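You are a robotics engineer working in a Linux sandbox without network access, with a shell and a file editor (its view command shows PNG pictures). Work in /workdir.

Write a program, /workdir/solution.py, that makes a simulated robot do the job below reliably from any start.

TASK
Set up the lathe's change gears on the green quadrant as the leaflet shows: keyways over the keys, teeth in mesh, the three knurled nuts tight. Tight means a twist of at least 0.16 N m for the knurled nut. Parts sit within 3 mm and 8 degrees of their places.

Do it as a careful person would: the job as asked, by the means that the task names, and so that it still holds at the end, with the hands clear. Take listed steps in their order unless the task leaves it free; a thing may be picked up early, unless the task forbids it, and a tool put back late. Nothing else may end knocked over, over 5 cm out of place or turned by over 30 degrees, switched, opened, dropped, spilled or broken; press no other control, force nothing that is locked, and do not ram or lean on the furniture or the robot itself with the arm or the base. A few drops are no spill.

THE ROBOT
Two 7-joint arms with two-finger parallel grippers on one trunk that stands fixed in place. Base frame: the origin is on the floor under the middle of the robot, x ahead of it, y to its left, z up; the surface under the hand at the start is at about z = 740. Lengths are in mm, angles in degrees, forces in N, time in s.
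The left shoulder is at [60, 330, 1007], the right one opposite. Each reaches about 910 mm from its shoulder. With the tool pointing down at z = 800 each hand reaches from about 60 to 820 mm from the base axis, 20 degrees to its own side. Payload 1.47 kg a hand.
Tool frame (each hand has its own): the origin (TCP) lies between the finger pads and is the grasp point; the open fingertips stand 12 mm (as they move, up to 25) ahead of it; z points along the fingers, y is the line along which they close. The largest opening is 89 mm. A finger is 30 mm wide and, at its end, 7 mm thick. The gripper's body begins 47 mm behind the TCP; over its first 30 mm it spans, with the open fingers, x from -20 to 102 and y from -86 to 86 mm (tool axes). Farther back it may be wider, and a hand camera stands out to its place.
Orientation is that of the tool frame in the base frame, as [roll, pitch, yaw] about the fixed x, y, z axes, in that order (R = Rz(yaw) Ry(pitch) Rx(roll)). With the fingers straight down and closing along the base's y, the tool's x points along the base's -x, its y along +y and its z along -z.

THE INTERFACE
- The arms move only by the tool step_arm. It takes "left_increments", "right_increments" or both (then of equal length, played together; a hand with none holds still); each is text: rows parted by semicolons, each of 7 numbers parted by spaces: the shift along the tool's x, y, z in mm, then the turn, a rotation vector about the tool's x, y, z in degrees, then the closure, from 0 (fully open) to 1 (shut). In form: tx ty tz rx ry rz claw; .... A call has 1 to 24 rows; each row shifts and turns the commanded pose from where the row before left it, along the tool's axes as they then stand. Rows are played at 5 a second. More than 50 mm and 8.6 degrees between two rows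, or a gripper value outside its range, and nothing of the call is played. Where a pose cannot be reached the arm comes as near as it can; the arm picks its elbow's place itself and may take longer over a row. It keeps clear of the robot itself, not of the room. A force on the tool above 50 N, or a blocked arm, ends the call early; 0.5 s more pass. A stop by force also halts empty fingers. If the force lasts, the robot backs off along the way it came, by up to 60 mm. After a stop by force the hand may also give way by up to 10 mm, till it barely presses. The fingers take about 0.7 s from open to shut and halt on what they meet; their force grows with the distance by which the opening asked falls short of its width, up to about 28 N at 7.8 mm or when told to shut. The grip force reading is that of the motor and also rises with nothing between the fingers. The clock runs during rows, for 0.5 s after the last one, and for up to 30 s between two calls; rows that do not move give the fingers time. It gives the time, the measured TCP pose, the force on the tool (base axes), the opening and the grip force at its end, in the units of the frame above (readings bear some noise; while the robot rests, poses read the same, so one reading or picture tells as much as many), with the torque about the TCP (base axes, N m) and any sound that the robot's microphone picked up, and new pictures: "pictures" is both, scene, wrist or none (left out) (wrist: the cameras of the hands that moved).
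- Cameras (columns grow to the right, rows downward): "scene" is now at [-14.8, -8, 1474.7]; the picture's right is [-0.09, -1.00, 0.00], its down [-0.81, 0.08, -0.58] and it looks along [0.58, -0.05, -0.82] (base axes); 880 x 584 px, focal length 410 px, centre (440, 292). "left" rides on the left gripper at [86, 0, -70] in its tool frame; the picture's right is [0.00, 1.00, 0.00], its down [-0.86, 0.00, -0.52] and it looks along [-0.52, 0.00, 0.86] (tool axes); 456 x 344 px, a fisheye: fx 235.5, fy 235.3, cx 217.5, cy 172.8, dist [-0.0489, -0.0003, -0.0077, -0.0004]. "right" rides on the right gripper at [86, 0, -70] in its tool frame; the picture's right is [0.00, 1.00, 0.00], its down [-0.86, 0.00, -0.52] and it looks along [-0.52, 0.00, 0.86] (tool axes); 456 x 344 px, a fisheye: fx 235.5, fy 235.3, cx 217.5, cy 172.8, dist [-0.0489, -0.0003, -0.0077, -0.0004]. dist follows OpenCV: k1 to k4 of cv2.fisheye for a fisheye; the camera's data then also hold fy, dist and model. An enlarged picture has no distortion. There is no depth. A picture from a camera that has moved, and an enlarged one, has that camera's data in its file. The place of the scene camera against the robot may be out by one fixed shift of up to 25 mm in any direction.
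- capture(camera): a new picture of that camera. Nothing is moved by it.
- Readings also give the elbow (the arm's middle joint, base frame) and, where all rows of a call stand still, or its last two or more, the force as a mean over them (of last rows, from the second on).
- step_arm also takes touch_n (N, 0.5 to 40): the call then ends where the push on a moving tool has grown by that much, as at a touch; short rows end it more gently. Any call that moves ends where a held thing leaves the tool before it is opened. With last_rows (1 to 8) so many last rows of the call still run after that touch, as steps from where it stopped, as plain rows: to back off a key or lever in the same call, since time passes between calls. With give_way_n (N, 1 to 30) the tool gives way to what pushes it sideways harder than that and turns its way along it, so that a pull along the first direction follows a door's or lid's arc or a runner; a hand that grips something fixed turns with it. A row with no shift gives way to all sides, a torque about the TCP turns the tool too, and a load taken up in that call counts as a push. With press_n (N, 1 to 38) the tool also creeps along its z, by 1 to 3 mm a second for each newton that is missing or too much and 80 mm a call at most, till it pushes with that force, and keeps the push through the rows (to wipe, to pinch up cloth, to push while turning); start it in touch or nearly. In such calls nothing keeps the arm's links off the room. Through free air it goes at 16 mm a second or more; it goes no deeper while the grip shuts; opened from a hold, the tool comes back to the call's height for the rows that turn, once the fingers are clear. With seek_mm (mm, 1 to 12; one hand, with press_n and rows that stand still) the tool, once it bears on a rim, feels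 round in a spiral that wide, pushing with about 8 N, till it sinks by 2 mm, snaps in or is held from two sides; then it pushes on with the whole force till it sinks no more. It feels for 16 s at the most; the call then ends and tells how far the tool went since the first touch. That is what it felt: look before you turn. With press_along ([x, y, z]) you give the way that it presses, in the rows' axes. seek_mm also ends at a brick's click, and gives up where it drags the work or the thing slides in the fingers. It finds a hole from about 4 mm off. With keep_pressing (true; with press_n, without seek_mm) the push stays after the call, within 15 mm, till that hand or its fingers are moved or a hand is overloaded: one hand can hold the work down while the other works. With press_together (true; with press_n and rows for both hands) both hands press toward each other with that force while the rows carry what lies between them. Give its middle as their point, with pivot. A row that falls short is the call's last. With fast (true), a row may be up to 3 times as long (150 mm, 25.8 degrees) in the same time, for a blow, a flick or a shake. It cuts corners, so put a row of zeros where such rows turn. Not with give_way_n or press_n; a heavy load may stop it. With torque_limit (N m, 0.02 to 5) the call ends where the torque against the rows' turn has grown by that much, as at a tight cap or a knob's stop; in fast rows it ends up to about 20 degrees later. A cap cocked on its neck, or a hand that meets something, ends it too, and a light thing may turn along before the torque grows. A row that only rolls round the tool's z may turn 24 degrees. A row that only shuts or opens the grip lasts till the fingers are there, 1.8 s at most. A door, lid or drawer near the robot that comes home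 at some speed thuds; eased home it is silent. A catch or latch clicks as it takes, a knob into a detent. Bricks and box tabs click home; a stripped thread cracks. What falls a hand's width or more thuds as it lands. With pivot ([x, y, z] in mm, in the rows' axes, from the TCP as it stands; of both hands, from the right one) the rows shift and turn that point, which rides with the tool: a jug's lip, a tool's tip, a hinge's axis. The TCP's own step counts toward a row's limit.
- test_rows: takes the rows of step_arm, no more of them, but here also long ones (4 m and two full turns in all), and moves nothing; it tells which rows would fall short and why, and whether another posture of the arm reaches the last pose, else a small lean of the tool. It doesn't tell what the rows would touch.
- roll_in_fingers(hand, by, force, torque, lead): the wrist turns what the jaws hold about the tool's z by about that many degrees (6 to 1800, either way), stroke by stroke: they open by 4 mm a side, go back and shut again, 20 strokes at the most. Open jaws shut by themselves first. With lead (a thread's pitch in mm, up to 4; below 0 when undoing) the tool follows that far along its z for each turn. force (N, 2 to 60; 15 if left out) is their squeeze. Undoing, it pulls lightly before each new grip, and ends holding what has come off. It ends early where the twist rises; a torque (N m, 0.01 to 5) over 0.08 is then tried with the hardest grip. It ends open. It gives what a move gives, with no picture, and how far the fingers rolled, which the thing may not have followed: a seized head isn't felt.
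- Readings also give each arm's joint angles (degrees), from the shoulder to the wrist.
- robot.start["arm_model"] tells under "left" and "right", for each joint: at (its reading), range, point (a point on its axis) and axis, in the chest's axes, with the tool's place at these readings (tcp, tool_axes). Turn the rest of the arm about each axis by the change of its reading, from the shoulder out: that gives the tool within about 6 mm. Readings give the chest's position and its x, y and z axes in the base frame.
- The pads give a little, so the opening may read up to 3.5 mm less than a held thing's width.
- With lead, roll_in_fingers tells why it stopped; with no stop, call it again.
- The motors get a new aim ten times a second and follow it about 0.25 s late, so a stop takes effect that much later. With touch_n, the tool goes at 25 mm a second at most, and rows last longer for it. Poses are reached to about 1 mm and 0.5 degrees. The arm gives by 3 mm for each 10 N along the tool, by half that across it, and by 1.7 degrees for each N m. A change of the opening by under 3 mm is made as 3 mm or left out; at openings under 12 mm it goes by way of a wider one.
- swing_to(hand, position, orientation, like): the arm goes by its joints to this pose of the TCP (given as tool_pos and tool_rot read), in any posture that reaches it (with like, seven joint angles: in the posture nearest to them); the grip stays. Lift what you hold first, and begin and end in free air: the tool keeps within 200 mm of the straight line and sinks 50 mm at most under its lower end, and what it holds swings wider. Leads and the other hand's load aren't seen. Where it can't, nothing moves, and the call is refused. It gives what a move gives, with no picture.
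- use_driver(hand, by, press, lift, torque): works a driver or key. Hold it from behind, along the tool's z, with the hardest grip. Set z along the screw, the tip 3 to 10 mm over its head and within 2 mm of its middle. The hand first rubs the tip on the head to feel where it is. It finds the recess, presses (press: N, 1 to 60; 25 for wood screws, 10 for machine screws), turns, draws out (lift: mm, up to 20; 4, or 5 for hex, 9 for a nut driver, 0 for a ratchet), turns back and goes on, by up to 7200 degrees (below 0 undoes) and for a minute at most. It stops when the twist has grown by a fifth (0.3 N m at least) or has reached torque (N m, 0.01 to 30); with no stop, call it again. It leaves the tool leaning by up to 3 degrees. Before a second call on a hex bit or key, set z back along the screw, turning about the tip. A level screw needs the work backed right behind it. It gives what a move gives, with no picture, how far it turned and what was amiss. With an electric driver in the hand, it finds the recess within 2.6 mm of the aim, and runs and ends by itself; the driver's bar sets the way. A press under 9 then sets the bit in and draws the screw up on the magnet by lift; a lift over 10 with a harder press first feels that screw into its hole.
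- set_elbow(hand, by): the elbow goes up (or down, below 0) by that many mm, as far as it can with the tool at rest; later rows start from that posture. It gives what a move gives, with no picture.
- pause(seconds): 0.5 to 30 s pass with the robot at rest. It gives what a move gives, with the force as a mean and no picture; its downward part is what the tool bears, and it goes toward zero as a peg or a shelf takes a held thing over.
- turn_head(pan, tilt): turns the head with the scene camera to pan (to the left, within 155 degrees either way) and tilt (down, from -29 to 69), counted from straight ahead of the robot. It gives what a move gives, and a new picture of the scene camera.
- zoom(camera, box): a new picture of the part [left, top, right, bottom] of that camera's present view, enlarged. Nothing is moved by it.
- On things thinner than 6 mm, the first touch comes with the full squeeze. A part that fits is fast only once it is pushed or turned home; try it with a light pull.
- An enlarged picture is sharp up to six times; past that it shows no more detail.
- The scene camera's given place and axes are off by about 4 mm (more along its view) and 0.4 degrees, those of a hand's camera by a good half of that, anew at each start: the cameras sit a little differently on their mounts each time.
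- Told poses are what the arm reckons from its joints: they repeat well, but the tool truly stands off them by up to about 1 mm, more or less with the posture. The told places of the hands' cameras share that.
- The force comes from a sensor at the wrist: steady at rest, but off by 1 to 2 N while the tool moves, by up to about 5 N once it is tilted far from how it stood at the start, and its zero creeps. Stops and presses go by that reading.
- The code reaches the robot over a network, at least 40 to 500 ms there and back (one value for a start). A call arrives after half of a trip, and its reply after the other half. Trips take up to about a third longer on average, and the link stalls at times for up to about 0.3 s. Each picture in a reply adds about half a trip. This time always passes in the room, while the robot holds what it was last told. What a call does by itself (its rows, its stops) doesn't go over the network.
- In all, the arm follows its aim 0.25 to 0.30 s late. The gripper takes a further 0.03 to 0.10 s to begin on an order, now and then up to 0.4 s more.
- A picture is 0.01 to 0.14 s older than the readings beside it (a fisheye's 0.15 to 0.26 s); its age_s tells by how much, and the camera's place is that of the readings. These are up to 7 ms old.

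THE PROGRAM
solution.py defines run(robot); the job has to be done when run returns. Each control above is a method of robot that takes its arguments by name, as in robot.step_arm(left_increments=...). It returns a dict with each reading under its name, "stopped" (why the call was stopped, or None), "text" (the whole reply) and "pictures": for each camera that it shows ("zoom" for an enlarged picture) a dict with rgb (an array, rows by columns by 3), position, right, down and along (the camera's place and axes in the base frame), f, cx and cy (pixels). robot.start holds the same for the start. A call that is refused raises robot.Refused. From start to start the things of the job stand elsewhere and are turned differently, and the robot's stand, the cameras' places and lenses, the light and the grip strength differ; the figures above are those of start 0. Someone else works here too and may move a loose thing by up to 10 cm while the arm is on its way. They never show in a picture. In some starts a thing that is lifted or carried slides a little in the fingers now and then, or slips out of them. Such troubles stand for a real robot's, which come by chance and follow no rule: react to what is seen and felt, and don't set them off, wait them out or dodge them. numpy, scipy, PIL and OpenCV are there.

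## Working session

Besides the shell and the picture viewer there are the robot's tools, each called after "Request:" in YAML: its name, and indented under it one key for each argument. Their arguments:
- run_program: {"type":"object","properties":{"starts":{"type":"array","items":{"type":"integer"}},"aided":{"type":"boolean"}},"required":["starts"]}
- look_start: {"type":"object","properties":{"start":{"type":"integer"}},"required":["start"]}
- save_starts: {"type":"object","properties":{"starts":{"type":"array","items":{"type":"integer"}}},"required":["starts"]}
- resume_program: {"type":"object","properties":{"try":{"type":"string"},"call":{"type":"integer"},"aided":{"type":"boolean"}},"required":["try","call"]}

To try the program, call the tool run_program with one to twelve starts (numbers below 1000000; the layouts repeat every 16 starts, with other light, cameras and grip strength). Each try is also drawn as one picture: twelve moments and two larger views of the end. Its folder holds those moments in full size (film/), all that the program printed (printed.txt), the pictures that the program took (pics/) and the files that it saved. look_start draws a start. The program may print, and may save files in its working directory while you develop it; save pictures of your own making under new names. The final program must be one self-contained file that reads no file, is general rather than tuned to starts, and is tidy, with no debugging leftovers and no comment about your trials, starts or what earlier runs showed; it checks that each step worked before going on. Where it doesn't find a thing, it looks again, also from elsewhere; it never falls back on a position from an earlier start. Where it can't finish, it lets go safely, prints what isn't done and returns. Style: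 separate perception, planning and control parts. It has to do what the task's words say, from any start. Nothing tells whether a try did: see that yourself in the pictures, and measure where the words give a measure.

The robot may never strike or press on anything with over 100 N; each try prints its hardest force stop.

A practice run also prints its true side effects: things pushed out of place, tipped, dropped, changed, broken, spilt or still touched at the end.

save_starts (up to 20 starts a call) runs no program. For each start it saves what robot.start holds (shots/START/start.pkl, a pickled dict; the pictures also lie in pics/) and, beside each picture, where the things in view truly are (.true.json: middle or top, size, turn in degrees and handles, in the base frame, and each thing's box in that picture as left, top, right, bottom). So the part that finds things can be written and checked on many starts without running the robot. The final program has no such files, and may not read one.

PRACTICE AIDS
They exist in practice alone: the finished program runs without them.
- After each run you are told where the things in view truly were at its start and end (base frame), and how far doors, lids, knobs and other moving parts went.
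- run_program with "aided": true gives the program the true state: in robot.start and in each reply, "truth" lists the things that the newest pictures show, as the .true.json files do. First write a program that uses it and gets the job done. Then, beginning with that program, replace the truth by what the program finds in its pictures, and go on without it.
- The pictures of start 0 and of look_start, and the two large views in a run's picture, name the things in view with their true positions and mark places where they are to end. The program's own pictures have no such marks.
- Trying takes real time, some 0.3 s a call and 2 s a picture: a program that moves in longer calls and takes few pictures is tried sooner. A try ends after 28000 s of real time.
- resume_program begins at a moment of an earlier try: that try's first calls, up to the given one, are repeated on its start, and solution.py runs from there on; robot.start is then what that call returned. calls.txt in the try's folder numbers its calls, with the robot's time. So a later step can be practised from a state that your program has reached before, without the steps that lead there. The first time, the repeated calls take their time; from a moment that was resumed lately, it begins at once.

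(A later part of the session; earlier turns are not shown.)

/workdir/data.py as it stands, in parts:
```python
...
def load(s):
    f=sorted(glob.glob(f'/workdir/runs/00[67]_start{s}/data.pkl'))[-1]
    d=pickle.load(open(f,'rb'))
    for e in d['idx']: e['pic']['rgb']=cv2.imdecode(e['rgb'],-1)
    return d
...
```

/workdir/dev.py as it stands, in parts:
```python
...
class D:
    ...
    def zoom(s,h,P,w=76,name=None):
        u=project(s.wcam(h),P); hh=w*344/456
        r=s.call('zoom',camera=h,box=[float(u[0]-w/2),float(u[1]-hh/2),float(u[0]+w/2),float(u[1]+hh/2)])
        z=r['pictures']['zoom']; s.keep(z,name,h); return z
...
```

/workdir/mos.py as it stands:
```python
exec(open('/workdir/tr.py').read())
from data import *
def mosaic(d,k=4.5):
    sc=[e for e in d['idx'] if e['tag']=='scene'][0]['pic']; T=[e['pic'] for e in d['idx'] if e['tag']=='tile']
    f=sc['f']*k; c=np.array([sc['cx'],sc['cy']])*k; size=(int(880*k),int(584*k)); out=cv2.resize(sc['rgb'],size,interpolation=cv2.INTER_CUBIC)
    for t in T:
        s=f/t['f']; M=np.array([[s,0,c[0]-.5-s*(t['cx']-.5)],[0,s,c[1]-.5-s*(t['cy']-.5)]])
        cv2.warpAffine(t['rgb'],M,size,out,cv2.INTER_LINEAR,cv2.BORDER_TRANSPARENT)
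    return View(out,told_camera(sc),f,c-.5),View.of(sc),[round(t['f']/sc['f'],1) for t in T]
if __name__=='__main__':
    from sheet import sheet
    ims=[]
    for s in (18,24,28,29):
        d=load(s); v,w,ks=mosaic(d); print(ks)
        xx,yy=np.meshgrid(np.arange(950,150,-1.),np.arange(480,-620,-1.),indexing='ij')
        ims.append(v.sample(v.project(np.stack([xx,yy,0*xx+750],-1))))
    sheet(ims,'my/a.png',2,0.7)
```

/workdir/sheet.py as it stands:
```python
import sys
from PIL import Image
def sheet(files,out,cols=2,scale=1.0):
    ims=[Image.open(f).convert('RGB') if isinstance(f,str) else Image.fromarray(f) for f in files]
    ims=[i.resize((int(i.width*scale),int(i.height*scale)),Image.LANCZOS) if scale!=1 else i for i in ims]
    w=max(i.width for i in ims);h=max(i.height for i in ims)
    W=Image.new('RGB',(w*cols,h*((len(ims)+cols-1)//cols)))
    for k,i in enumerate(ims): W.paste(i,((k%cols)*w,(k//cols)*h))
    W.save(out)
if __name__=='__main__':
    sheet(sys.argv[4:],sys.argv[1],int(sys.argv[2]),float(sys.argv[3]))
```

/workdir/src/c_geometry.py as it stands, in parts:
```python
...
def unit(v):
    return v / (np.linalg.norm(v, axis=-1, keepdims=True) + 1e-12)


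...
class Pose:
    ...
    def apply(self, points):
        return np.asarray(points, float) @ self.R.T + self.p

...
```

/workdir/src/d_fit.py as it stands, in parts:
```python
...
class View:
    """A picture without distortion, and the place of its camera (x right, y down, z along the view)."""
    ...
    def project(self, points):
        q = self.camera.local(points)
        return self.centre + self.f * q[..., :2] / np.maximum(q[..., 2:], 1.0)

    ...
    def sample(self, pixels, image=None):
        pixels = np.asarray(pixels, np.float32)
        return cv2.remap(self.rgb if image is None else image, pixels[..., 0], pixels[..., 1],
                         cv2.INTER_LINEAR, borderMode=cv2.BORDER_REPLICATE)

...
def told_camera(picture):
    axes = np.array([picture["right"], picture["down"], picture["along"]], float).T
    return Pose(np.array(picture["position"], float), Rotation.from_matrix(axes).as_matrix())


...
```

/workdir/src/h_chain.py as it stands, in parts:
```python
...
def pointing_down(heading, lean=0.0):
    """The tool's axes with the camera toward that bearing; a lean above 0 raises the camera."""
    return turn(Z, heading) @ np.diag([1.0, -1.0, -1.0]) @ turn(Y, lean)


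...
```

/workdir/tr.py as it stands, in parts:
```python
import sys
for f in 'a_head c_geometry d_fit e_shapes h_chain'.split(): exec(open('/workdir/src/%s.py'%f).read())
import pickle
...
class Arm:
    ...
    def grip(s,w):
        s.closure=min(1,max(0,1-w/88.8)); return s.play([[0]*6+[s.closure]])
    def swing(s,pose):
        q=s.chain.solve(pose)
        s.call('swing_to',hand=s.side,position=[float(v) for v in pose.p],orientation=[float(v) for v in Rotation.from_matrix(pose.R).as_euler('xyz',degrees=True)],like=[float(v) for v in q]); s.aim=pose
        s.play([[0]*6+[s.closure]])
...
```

View /workdir/my/a.png

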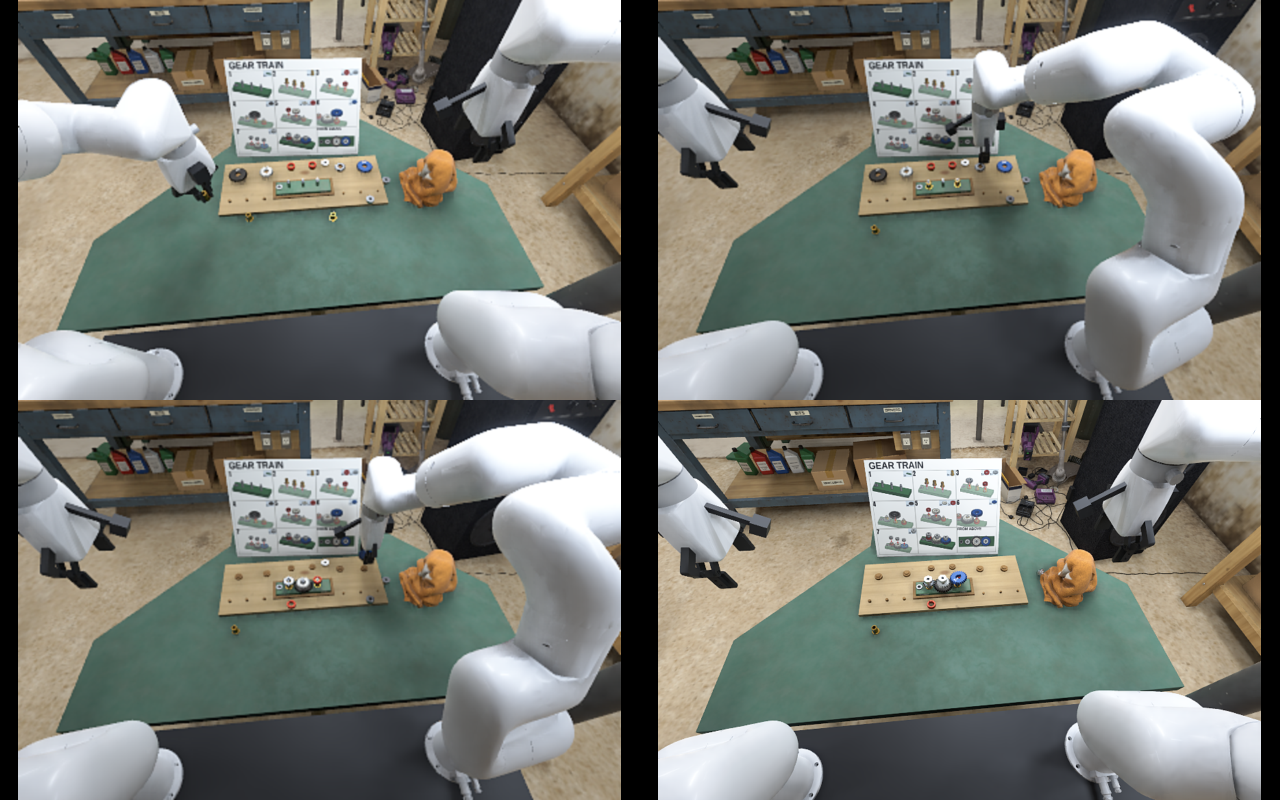

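```bash
cd /workdir; cat > solution.py <<'E'
import sys; exec(open('/workdir/tr.py').read())
def run(robot):
    sys.stdout=open('log.txt','w',buffering=1)
    l=Arm(robot,'left'); l.swing(Pose(np.array([400,370,1060.]),pointing_down(270)))
    a=Arm(robot,'right'); sc=robot.turn_head(pan=-3,tilt=52)['pictures']['scene']; cam=told_camera(sc); P=np.array([480,-30,880.])
    d=unit(P-cam.p); n=0
    for face,w in (('x',88),('x',44),('x',18),('y',18)):
        z=np.array([0,1,-.25]); z=unit(z-d*(z@d))
        if face=='x': x=-d; y=np.cross(z,x)
        else: x=np.cross(d,z); x*=np.sign(x[2]); y=np.cross(z,x)
        pose=Pose(P,np.array([x,y,z]).T)
        if n in(0,3): a.swing(pose)
        a.grip(w); pose=a.pose; v=View.of(sc); u=v.project(pose.apply([[i,j,k] for i in(-60,110) for j in(-90,90) for k in(-260,30)] if n in(0,3) else [[0,j,k] for j in(-70,70) for k in(-90,30)]))
        v=View.of(robot.zoom(camera='scene',box=[float(t) for t in(*u.min(0),*u.max(0))])['pictures']['zoom'])
        pickle.dump((v.rgb,v.camera.p,v.camera.R,v.f,v.centre,pose.p,pose.R,a.width),open('g%d.pkl'%n,'wb')); n+=1
E
```

```text
(no output)
```

Request:
run_program:
  starts: [0]

```text
start 0: the program crashed; ended at 0 s after 0 calls; force stops 0; side effects: none; picture: runs/014_start0/film.png
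truly, at the start (base frame, mm): keyed bush middle [438.0, 228.0, 752.0], turned 135.0 degrees; keyed bush middle [452.0, 145.0, 752.0], turned -102.0 degrees; keyed bush middle [432.0, -101.0, 752.0], turned 70.0 degrees; small steel gear middle [610.0, -145.0, 766.0], turned -90.0 degrees; large iron gear middle [605.0, 185.0, 766.0], turned -90.0 degrees; white nylon gear middle [610.0, 95.0, 766.0], turned -90.0 degrees; blue nylon gear middle [605.0, -225.0, 766.0], turned -90.0 degrees; spacer collar middle [627.0, 15.0, 766.0], turned -90.0 degrees; spacer collar middle [627.0, -55.0, 766.0], turned -90.0 degrees; knurled nut middle [474.0, -218.0, 761.0], turned -35.0 degrees; knurled nut middle [633.0, -98.0, 761.0], turned 9.0 degrees; knurled nut middle [554.0, -288.0, 747.0], turned -103.0 degrees; orange t-shirt middle [534.0, -422.0, 777.0], its own corners (two of the hem, then the upper outer ends) [[462.0, -421.0, 741.0], [533.0, -408.0, 742.0], [586.0, -511.0, 741.0], [485.0, -348.0, 742.0]], the middle of its top edge [623.0, -433.0, 745.0], 18% lying open; gear quadrant middle [540.0, -20.0, 777.0], turned -90.0 degrees; change gears kit board middle [565.0, -20.0, 752.0], turned -90.0 degrees; gear train leaflet middle [792.0, -15.0, 873.0], turned -93.0 degrees
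truly, at the end (base frame, mm): keyed bush middle [438.0, 228.0, 752.0], turned 135.0 degrees; keyed bush middle [452.0, 145.0, 752.0], turned -102.0 degrees; keyed bush middle [432.0, -101.0, 752.0], turned 70.0 degrees; small steel gear middle [610.0, -145.0, 766.0], turned -90.0 degrees; large iron gear middle [605.0, 185.0, 766.0], turned -90.0 degrees; white nylon gear middle [610.0, 95.0, 766.0], turned -90.0 degrees; blue nylon gear middle [605.0, -225.0, 766.0], turned -90.0 degrees; spacer collar middle [627.0, 15.0, 766.0], turned -90.0 degrees; spacer collar middle [627.0, -55.0, 766.0], turned -90.0 degrees; knurled nut middle [474.0, -218.0, 761.0], turned -35.0 degrees; knurled nut middle [633.0, -98.0, 761.0], turned 9.0 degrees; knurled nut middle [554.0, -288.0, 747.0], turned -103.0 degrees; orange t-shirt middle [534.0, -422.0, 777.0], its own corners (two of the hem, then the upper outer ends) [[462.0, -421.0, 741.0], [533.0, -408.0, 742.0], [586.0, -511.0, 741.0], [485.0, -348.0, 742.0]], the middle of its top edge [623.0, -433.0, 745.0], 18% lying open; gear quadrant middle [540.0, -20.0, 777.0], turned -90.0 degrees; change gears kit board middle [565.0, -20.0, 752.0], turned -90.0 degrees; gear train leaflet middle [792.0, -15.0, 873.0], turned -93.0 degrees
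Traceback (most recent call last):
  File "solution.py", line 1, in <module>
    import sys; exec(open('/workdir/tr.py').read())
                ~~~~^^^^^^^^^^^^^^^^^^^^^^^^^^^^^^^
  File "<string>", line 2, in <module>
  File "<string>", line 31, in <module>
  File "<string>", line 25, in board_shape
NameError: name 'BOARD_HALF' is not defined
```

```bash
cd /workdir; sed -i "s/'a_head c_geometry/'a_head b_measures c_geometry/" tr.py; python3 -c "exec(open('solution.py').read())"
```

```text
(no output)
```

Request:
run_program:
  starts: [0]
  aided: true

```text
start 0: the program ran to its end; ended at 23 s after 15 calls; force stops 0; side effects: none; picture: runs/015_start0/film.png
truly, at the start (base frame, mm): keyed bush middle [438.0, 228.0, 752.0], turned 135.0 degrees; keyed bush middle [452.0, 145.0, 752.0], turned -102.0 degrees; keyed bush middle [432.0, -101.0, 752.0], turned 70.0 degrees; small steel gear middle [610.0, -145.0, 766.0], turned -90.0 degrees; large iron gear middle [605.0, 185.0, 766.0], turned -90.0 degrees; white nylon gear middle [610.0, 95.0, 766.0], turned -90.0 degrees; blue nylon gear middle [605.0, -225.0, 766.0], turned -90.0 degrees; spacer collar middle [627.0, 15.0, 766.0], turned -90.0 degrees; spacer collar middle [627.0, -55.0, 766.0], turned -90.0 degrees; knurled nut middle [474.0, -218.0, 761.0], turned -35.0 degrees; knurled nut middle [633.0, -98.0, 761.0], turned 9.0 degrees; knurled nut middle [554.0, -288.0, 747.0], turned -103.0 degrees; orange t-shirt middle [534.0, -422.0, 777.0], its own corners (two of the hem, then the upper outer ends) [[462.0, -421.0, 741.0], [533.0, -408.0, 742.0], [586.0, -511.0, 741.0], [485.0, -348.0, 742.0]], the middle of its top edge [623.0, -433.0, 745.0], 18% lying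 open; gear quadrant middle [540.0, -20.0, 777.0], turned -90.0 degrees; change gears kit board middle [565.0, -20.0, 752.0], turned -90.0 degrees; gear train leaflet middle [792.0, -15.0, 873.0], turned -93.0 degrees
truly, at the end (base frame, mm): keyed bush middle [438.0, 228.0, 752.0], turned 135.0 degrees; keyed bush middle [452.0, 145.0, 752.0], turned -102.0 degrees; keyed bush middle [432.0, -101.0, 752.0], turned 70.0 degrees; small steel gear middle [610.0, -145.0, 766.0], turned -90.0 degrees; large iron gear middle [605.0, 185.0, 766.0], turned -90.0 degrees; white nylon gear middle [610.0, 95.0, 766.0], turned -90.0 degrees; blue nylon gear middle [605.0, -225.0, 766.0], turned -90.0 degrees; spacer collar middle [627.0, 15.0, 766.0], turned -90.0 degrees; spacer collar middle [627.0, -55.0, 766.0], turned -90.0 degrees; knurled nut middle [474.0, -218.0, 761.0], turned -35.0 degrees; knurled nut middle [633.0, -98.0, 761.0], turned 9.0 degrees; knurled nut middle [554.0, -288.0, 747.0], turned -103.0 degrees; gear quadrant middle [540.0, -20.0, 777.0], turned -90.0 degrees; change gears kit board middle [565.0, -20.0, 752.0], turned -90.0 degrees; gear train leaflet middle [792.0, -15.0, 873.0], turned -93.0 degrees; orange t-shirt middle [534.0, -422.0, 777.0], its own corners (two of the hem, then the upper outer ends) [[462.0, -421.0, 741.0], [533.0, -408.0, 742.0], [586.0, -511.0, 741.0], [485.0, -348.0, 742.0]], the middle of its top edge [623.0, -433.0, 745.0], 18% lying open
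```

```bash
cd /workdir; cat > t12.py <<'E'
exec(open('lib.py').read())
from sheet import sheet
ims=[]
for n in range(4):
    rgb,p,R,f,c,tp,tR,w=pickle.load(open(f'runs/015_start0/g{n}.pkl','rb')); v=View(rgb,Pose(p,R),f,c); T=Pose(tp,tR)
    k=2.6 if n in(0,3) else 5.5
    zz=np.arange(-270,45,1/k) if n in(0,3) else np.arange(-100,45,1/k); aa=np.arange(-110,110,1/k) if n in (0,3) else np.arange(-55,55,1/k)
    A,Zz=np.meshgrid(aa,zz,indexing='ij'); P=np.stack([0*A,A,Zz] if n<3 else [A,0*A,Zz],-1)
    im=v.sample(v.project(T.apply(P))); im=(255*(im/255.)**0.6).astype(np.uint8).copy()
    st=20 if n in(0,3) else 10
    for z in range(-260,41,st):
        x=int((z-zz[0])*k); cv2.line(im,(x,0),(x,2000),(255,0,0) if z==0 else (0,120,255),1); cv2.putText(im,str(z),(x+1,12),0,.38,(255,255,0))
    for a in range(-100,101,st):
        y=int((a-aa[0])*k); cv2.line(im,(0,y),(2000,y),(255,0,0) if a==0 else (0,120,255),1); cv2.putText(im,str(a),(1,y-2),0,.38,(255,255,0))
    ims.append(im); print(w)
sheet(ims,'my/a.png',2,1.0)
E
python3 t12.py
```

```text
88.7
43.7
17.7
17.7
```

View /workdir/my/a.png

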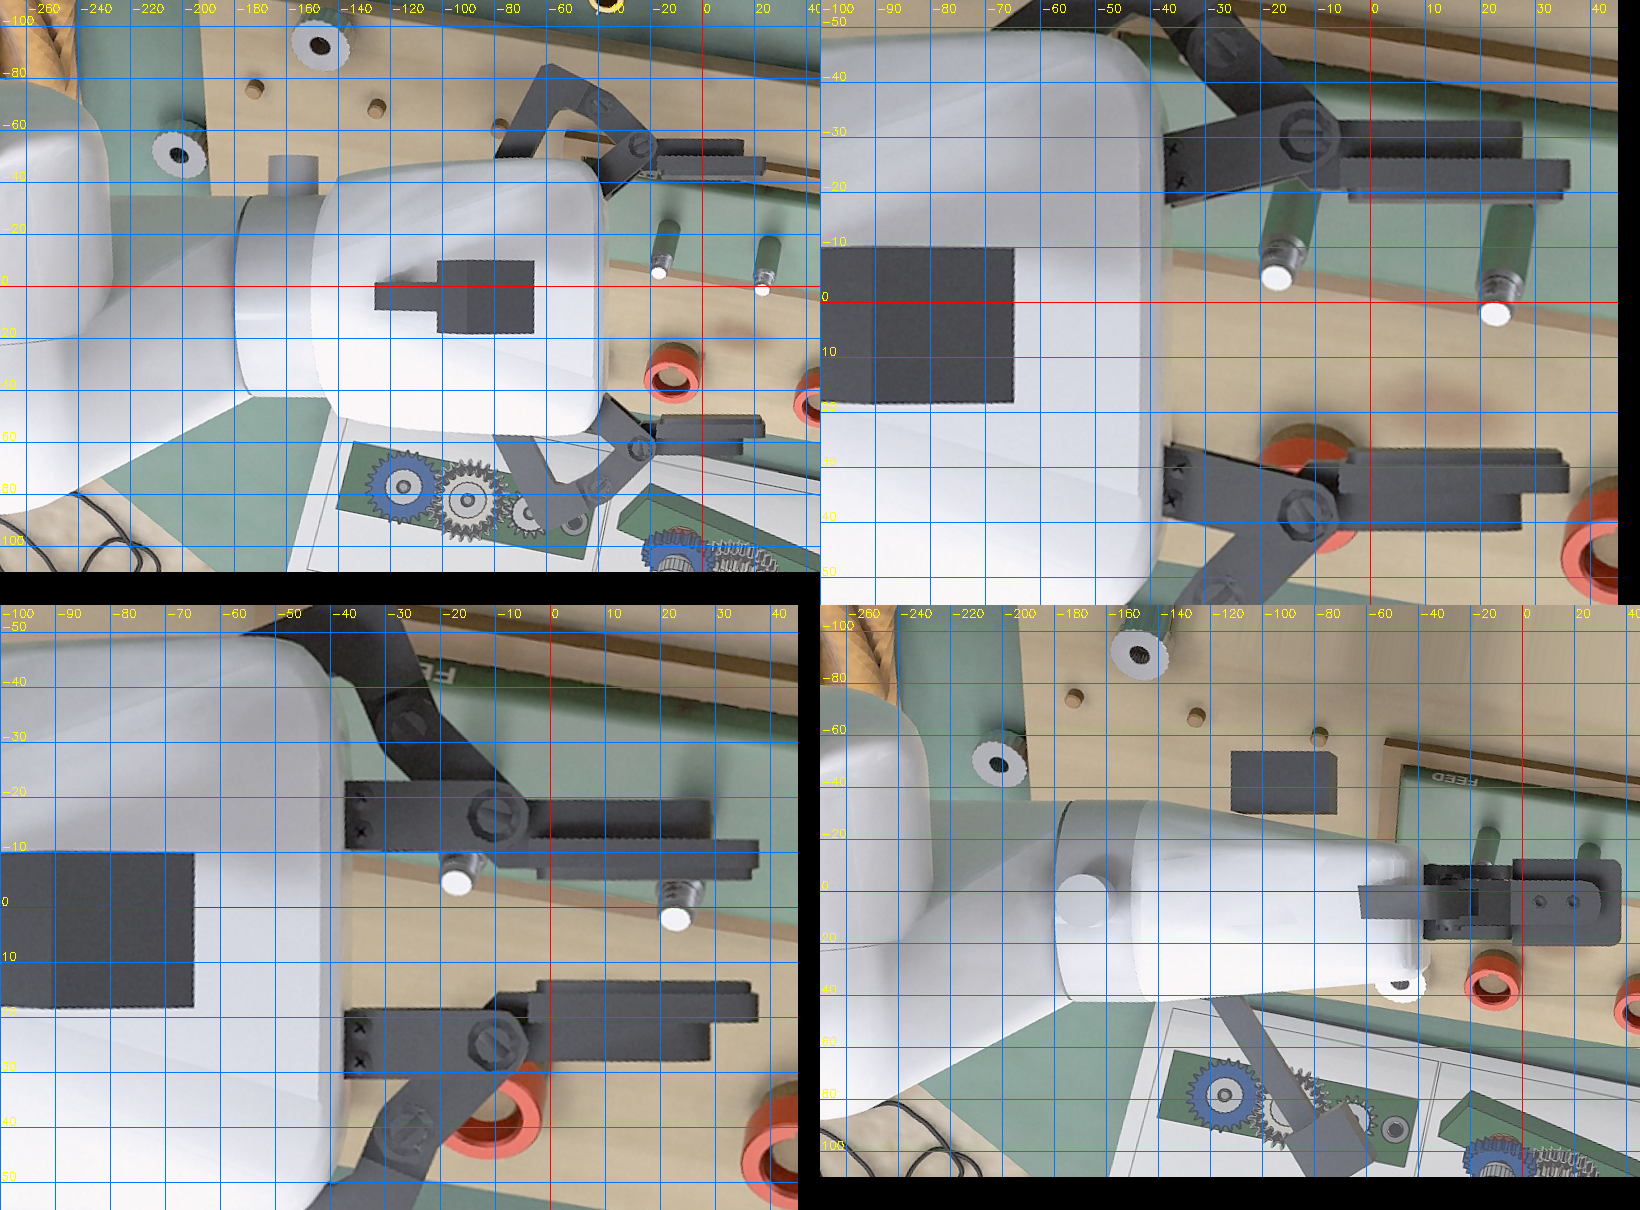

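```bash
cd /workdir; ls runs/015_start0/pics/*.png runs/015_start0/film; python3 -c "
import glob
from sheet import sheet
f=sorted(glob.glob('runs/015_start0/pics/*zoom.png')); g=sorted(glob.glob('runs/015_start0/film/*'))
sheet([f[-1],g[-1]],'my/a.png',2,0.9)"
```

```text
runs/015_start0/pics/000_left.png
runs/015_start0/pics/000_right.png
runs/015_start0/pics/000_scene.png
runs/015_start0/pics/003_scene.png
runs/015_start0/pics/008_zoom.png
runs/015_start0/pics/010_zoom.png
runs/015_start0/pics/012_zoom.png
runs/015_start0/pics/017_zoom.png

runs/015_start0/film:
00_0s.png
01_0s.png
02_4s.png
03_4s.png
04_4s.png
05_10s.png
06_10s.png
07_20s.png
08_20s.png
09_20s.png
10_23s.png
11_23s.png
```

View /workdir/my/a.png

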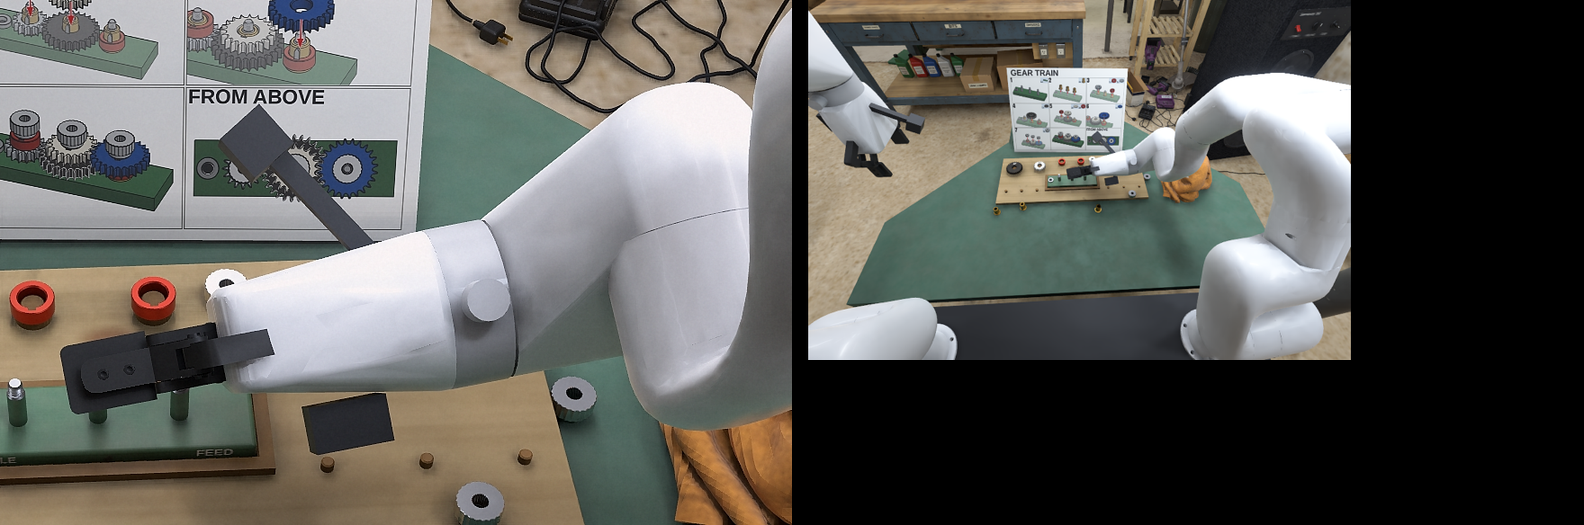

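```bash
cd /workdir; for f in t6.py t7.py t8.py; do echo "## $f"; cat $f | cut -c1-260; done; ls runs/009_start0/*.py runs/009_start0/*.txt; tail -32 runs/009_start0/log.txt | cut -c1-220
```

```text
## t6.py
from shapes0 import *
import pickle,sys
D=pickle.load(open('my/cal.pkl','rb'))
def items(kind,N=None,n=14):
    L=[o for o in D if o['kind']==kind and (N is None or o['N']==N)]
    L=sorted(L,key=lambda o:-abs(math.sin(math.radians(o['t']['tilt']/2))))[:n//3]+L[::max(1,len(L)//n)][:n-n//3]
    return [[o['N'],Pose(*o['pose']),View(v[0],Pose(v[1],v[2]),v[3],v[4])] for o in L for v in o['views'][:2]]
def go(kind,fixed,N=None,n=12):
    I=items(kind,N,n); d=dict(DIM[kind])
    def score(d):
        S={N:make(kind,d,N) for N in {i[0] for i in I}}
        return np.mean([assess(S[N],p,[v],tolerance=0.12).evidence for N,p,v in I])
    for it,step in enumerate((0.3,0.2,0.12,0.08,0.05,0.05)):
        for i in I: i[1]=refine(make(kind,d,i[0]),i[1],[i[2]],(3,3,3,2,2,2),start=0.35).pose
        best=score(d)
        for k in d:
            if k in fixed: continue
            for sg in (1,-1):
                while True:
                    e=dict(d); e[k]=round(d[k]+sg*step,2); s=score(e)
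                    if s>best+0.02 and abs(e[k]-DIM[kind][k])<1.6: best,d=s,e
                    else: break
        print(kind,N,it,'%.1f'%best,flush=True)
    print(d)
    ims=[crop(draw(make(kind,d,N),p,v),v,p.apply(make(kind,d,N).middle),make(kind,d,N).radius+7,size=440) for N,p,v in I[::max(1,len(I)//6)][:6]]
    from sheet import sheet; sheet(ims,'my/%s.png'%kind,3)
go(*eval(sys.argv[1]))
## t7.py
from mos import *
from sheet import sheet
BOARD=Shape([(1,0,-1,0)],[],mirrored([[(100,255,0),(-100,255,0)],[(100,0,0),(100,255,0)],[(-100,0,0),(-100,255,0)]]))
acc=[];cols=[]
for s in starts():
    d=load(s); v,w,ks=mosaic(d); q=np.array([t for t in d['truth'] if t['name']=='gear quadrant'][0]['centre'])
    p=Pose(np.array([q[0]+25,q[1],754]),turn(Z,180)); p=search(BOARD,[p],v,40,'all',1,1.5)[0]
    for st in (6,3,1): f=refine(BOARD,p,[v],(30,30,30,.3,.3,3),start=st); p=f.pose
    print(s,p.p-[q[0]+25,q[1],754],'%.2f q %.2f'%(p.heading%360,f.quality))
    xx,yy=np.meshgrid(np.arange(-110,110,1/3),np.arange(-270,270,1/3),indexing='ij')
    acc.append([v.sample(v.project(p.apply(np.stack([xx,yy,0*xx+z],-1)))) for z in (7,11)])
m=np.median(np.array(acc),0).astype(np.uint8)
im=m[0].copy()
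for x in range(-100,101,20): cv2.line(im,(0,(x+110)*3),(8,(x+110)*3),(255,0,0)); cv2.putText(im,str(x),(10,(x+110)*3+4),0,.4,(255,0,0))
for y in range(-260,261,20): cv2.line(im,((y+270)*3,0),((y+270)*3,8),(255,0,0)); cv2.putText(im,str(y),((y+270)*3-12,22),0,.4,(255,0,0))
save('my/a',im)
## t8.py
from mos import *
from sheet import sheet
BOARD=Shape([(1,0,-1,0)],[],mirrored([[(100,255,0),(-100,255,0)],[(100,0,0),(100,255,0)],[(-100,0,0),(-100,255,0)],[(100,0,-14),(100,255,-14)]]))
S={};ims=[]
for s in starts():
    d=load(s); v,w,ks=mosaic(d); q=np.array([t for t in d['truth'] if t['name']=='gear quadrant'][0]['centre'])
    p0=Pose(np.array([q[0]+25,q[1],754]),turn(Z,180)); p=search(BOARD,[p0],v,40,'all',1,1.5)[0]
    for st in (6,3,1): f=refine(BOARD,p,[v],(30,30,30,.3,.3,3),start=st); p=f.pose
    v.camera=p0@p.inverse()@v.camera
    def col(P,r):
        a=np.random.rand(20,30,2)*2-1; return v.sample(v.project(P+np.dstack([a*r,0*a[...,0]]))).reshape(-1,3).astype(float)
    wood=np.median(col(p0.p+[-70,0,0],np.array([20,200])),0); print(s,(p.p-p0.p).round(),'q %.2f'%f.quality,'wood',wood,'table',np.median(col(p0.p+[-200,0,0],50),0),'leaf',np.percentile(col(p0.p+[170,0,10],np.array([10,100])),70,0))
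    for t in d['truth']:
        if t['name'].split()[-1] in('bush','nut','gear','collar'):
            u=v.project(np.array(t['centre'])).astype(int); h=int(v.scale(np.array(t['centre']))*20)
            c=cv2.resize(v.rgb[u[1]-h:u[1]+h,u[0]-h:u[0]+h],(84,84))
            S.setdefault(t['name'],[]).append(np.clip(c/wood*[200,168,118],0,255).astype(np.uint8))
L=S['keyed bush'][:30]+S['knurled nut'][:30]+S['small steel gear'][:10]+S['white nylon gear'][:5]+S['large iron gear'][:5]+S['blue nylon gear'][:5]+S['spacer collar'][:5]
sheet(L,'my/a.png',15,1.2)
runs/009_start0/calls.txt
runs/009_start0/log.txt
runs/009_start0/printed.txt
runs/009_start0/solution.py
   up t 504.6 aim [633.22 -97.59 843.79] p [633.2, -97.5, 844.1] F [0.6, 0.1, -0.9] M [0.0, 0.09, -0.02] w 24.5 27.4 
   held [0.4  0.16 0.26] [0.4  0.42 0.  ] q 0.53
   held [-0.15 -0.05  0.22] [0.49 0.66 0.  ] q 0.55
   stud [0.86 0.47 0.  ] q 0.47
   above t 507.2 aim [540.8  -20.04 844.06] p [540.8, -20.7, 844.2] F [0.9, -0.1, -0.7] M [0.03, 0.13, -0.01] w 24.5 27.9 
   STOP stopped in row 6 (right hand): the force on the tool changed by as much as was asked; the commanded pose now lies on the row's line, as far along as the tool got
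   in t 510.2 aim [540.8  -20.04 831.1 ] p [540.8, -20.1, 831.1] F [0.4, -0.1, -0.2] M [0.02, 0.05, -0.01] w 24.5 27.5 stopped in row 6 (right hand): the force on the tool changed by as much as was asked; the commanded p
   short by 8.04
   rolled t 573.1 aim [541.1 -20.2 828.2] p [541.1, -20.2, 828.2] F [0.4, 0.3, 0.1] M [0.0, 0.06, -0.02] w 37.5 0.0 
time: 573.1 | left_tool_pos: [399.9, 370.1, 1059.9] | left_tool_rot: [-180.0, 0.0, -90.0] | left_wrist_force: [-0.4, -0.7, -0.2] | left_mean force: [-0.45, -0.5, -0.24] | left_moment: [0.11, -0.07, 0.01] | left_grip_widt
{'stopped': None, 'time': 573.1, 'head pan, tilt': [-5.3, 54.6], 'fingers rolled': 1210.0, 'strokes': 7, 'pictures': {}}
   rolled t 640.8 aim [540.8 -20.4 828.4] p [540.8, -20.4, 828.4] F [0.3, 0.1, -0.1] M [-0.01, 0.03, -0.01] w 37.2 0.0 the twist at the wrist rose to the torque asked for
time: 640.8 | left_tool_pos: [399.9, 370.1, 1059.9] | left_tool_rot: [-180.0, 0.0, -89.9] | left_wrist_force: [0.3, 0.1, -0.2] | left_mean force: [0.19, -0.07, -0.04] | left_moment: [0.0, 0.03, 0.01] | left_grip_width: 8
{'stopped': 'the twist at the wrist rose to the torque asked for', 'time': 640.8, 'head pan, tilt': [-5.3, 54.6], 'fingers rolled': 819.0, 'strokes': 7, 'pictures': {}}
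   open t 641.9 aim [540.8 -20.4 828.4] p [540.8, -20.4, 828.4] F [0.2, 0.0, 0.1] M [0.0, 0.01, -0.01] w 34.4 0.0 
   truth [540.0, -20.0, 800.0] 125.0 0 [792.0, 807.0]
12 knurled nut [554.0, -288.0, 747.0]
   seen [ 0.01  0.18 -0.  ] hd -0.0 q 0.54
   down t 657.6 aim [ 554.01 -287.82  771.79] p [554.2, -285.3, 777.6] F [-4.3, 2.0, 11.1] M [0.3, 0.19, 0.04] w 36.0 1.6 
   shut t 659.1 aim [ 554.01 -287.82  771.79] p [552.3, -286.7, 770.7] F [0.4, -0.6, 0.8] M [0.03, 0.0, -0.02] w 0.0 22.3 stopped in row 1 (right hand): the force on the tool passed its limit at 76 N (the readings are fr
   up t 661.2 aim [ 554.01 -287.82  843.79] p [552.8, -287.1, 842.5] F [0.1, 0.0, -0.3] M [0.0, 0.01, -0.02] w 0.0 22.6 
   held [-1.06 -0.03 -0.19] [-0.    0.28  0.  ] q 0.19
   held [-1.04 -0.17 -0.12] [-0.   -0.74 -0.  ] q 0.18
   stud [-0.22  0.45 -0.  ] q 0.10
   above t 664.5 aim [539.17 -64.1  843.6 ] p [537.0, -62.0, 843.0] F [0.5, 0.0, -0.2] M [0.01, 0.06, -0.02] w 0.0 22.9 
   STOP stopped in row 6 (right hand): the force on the tool changed by as much as was asked; the commanded pose now lies on the row's line, as far along as the tool got
   in t 667.5 aim [539.17 -64.1  830.3 ] p [537.8, -63.0, 830.3] F [0.3, 0.0, 0.1] M [0.01, 0.05, -0.02] w 0.0 22.7 stopped in row 6 (right hand): the force on the tool changed by as much as was asked; the commanded pose
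   short by 7.69
   rolled t 669.8 aim [537.8 -63.  830.3] p [537.8, -63.0, 830.3] F [0.4, -0.1, 0.0] M [0.02, 0.05, -0.01] w 0.0 23.1 the jaws are shut, and hold nothing
time: 669.8 | left_tool_pos: [399.9, 370.2, 1059.9] | left_tool_rot: [-180.0, 0.0, -89.9] | left_wrist_force: [0.1, -0.2, 0.0] | left_mean force: [0.25, -0.11, 0.12] | left_moment: [0.03, 0.01, 0.0] | left_grip_width: 88
{'stopped': 'the jaws are shut, and hold nothing', 'time': 669.8, 'head pan, tilt': [-5.3, 54.6], 'stops so far': '1, the hardest at 76 N', 'fingers rolled': 0.0, 'strokes': 0, 'pictures': {}}
   open t 671.2 aim [537.8 -63.  830.3] p [537.9, -62.6, 831.4] F [0.6, 0.5, 1.6] M [0.02, 0.06, -0.01] w 34.1 0.0 
```

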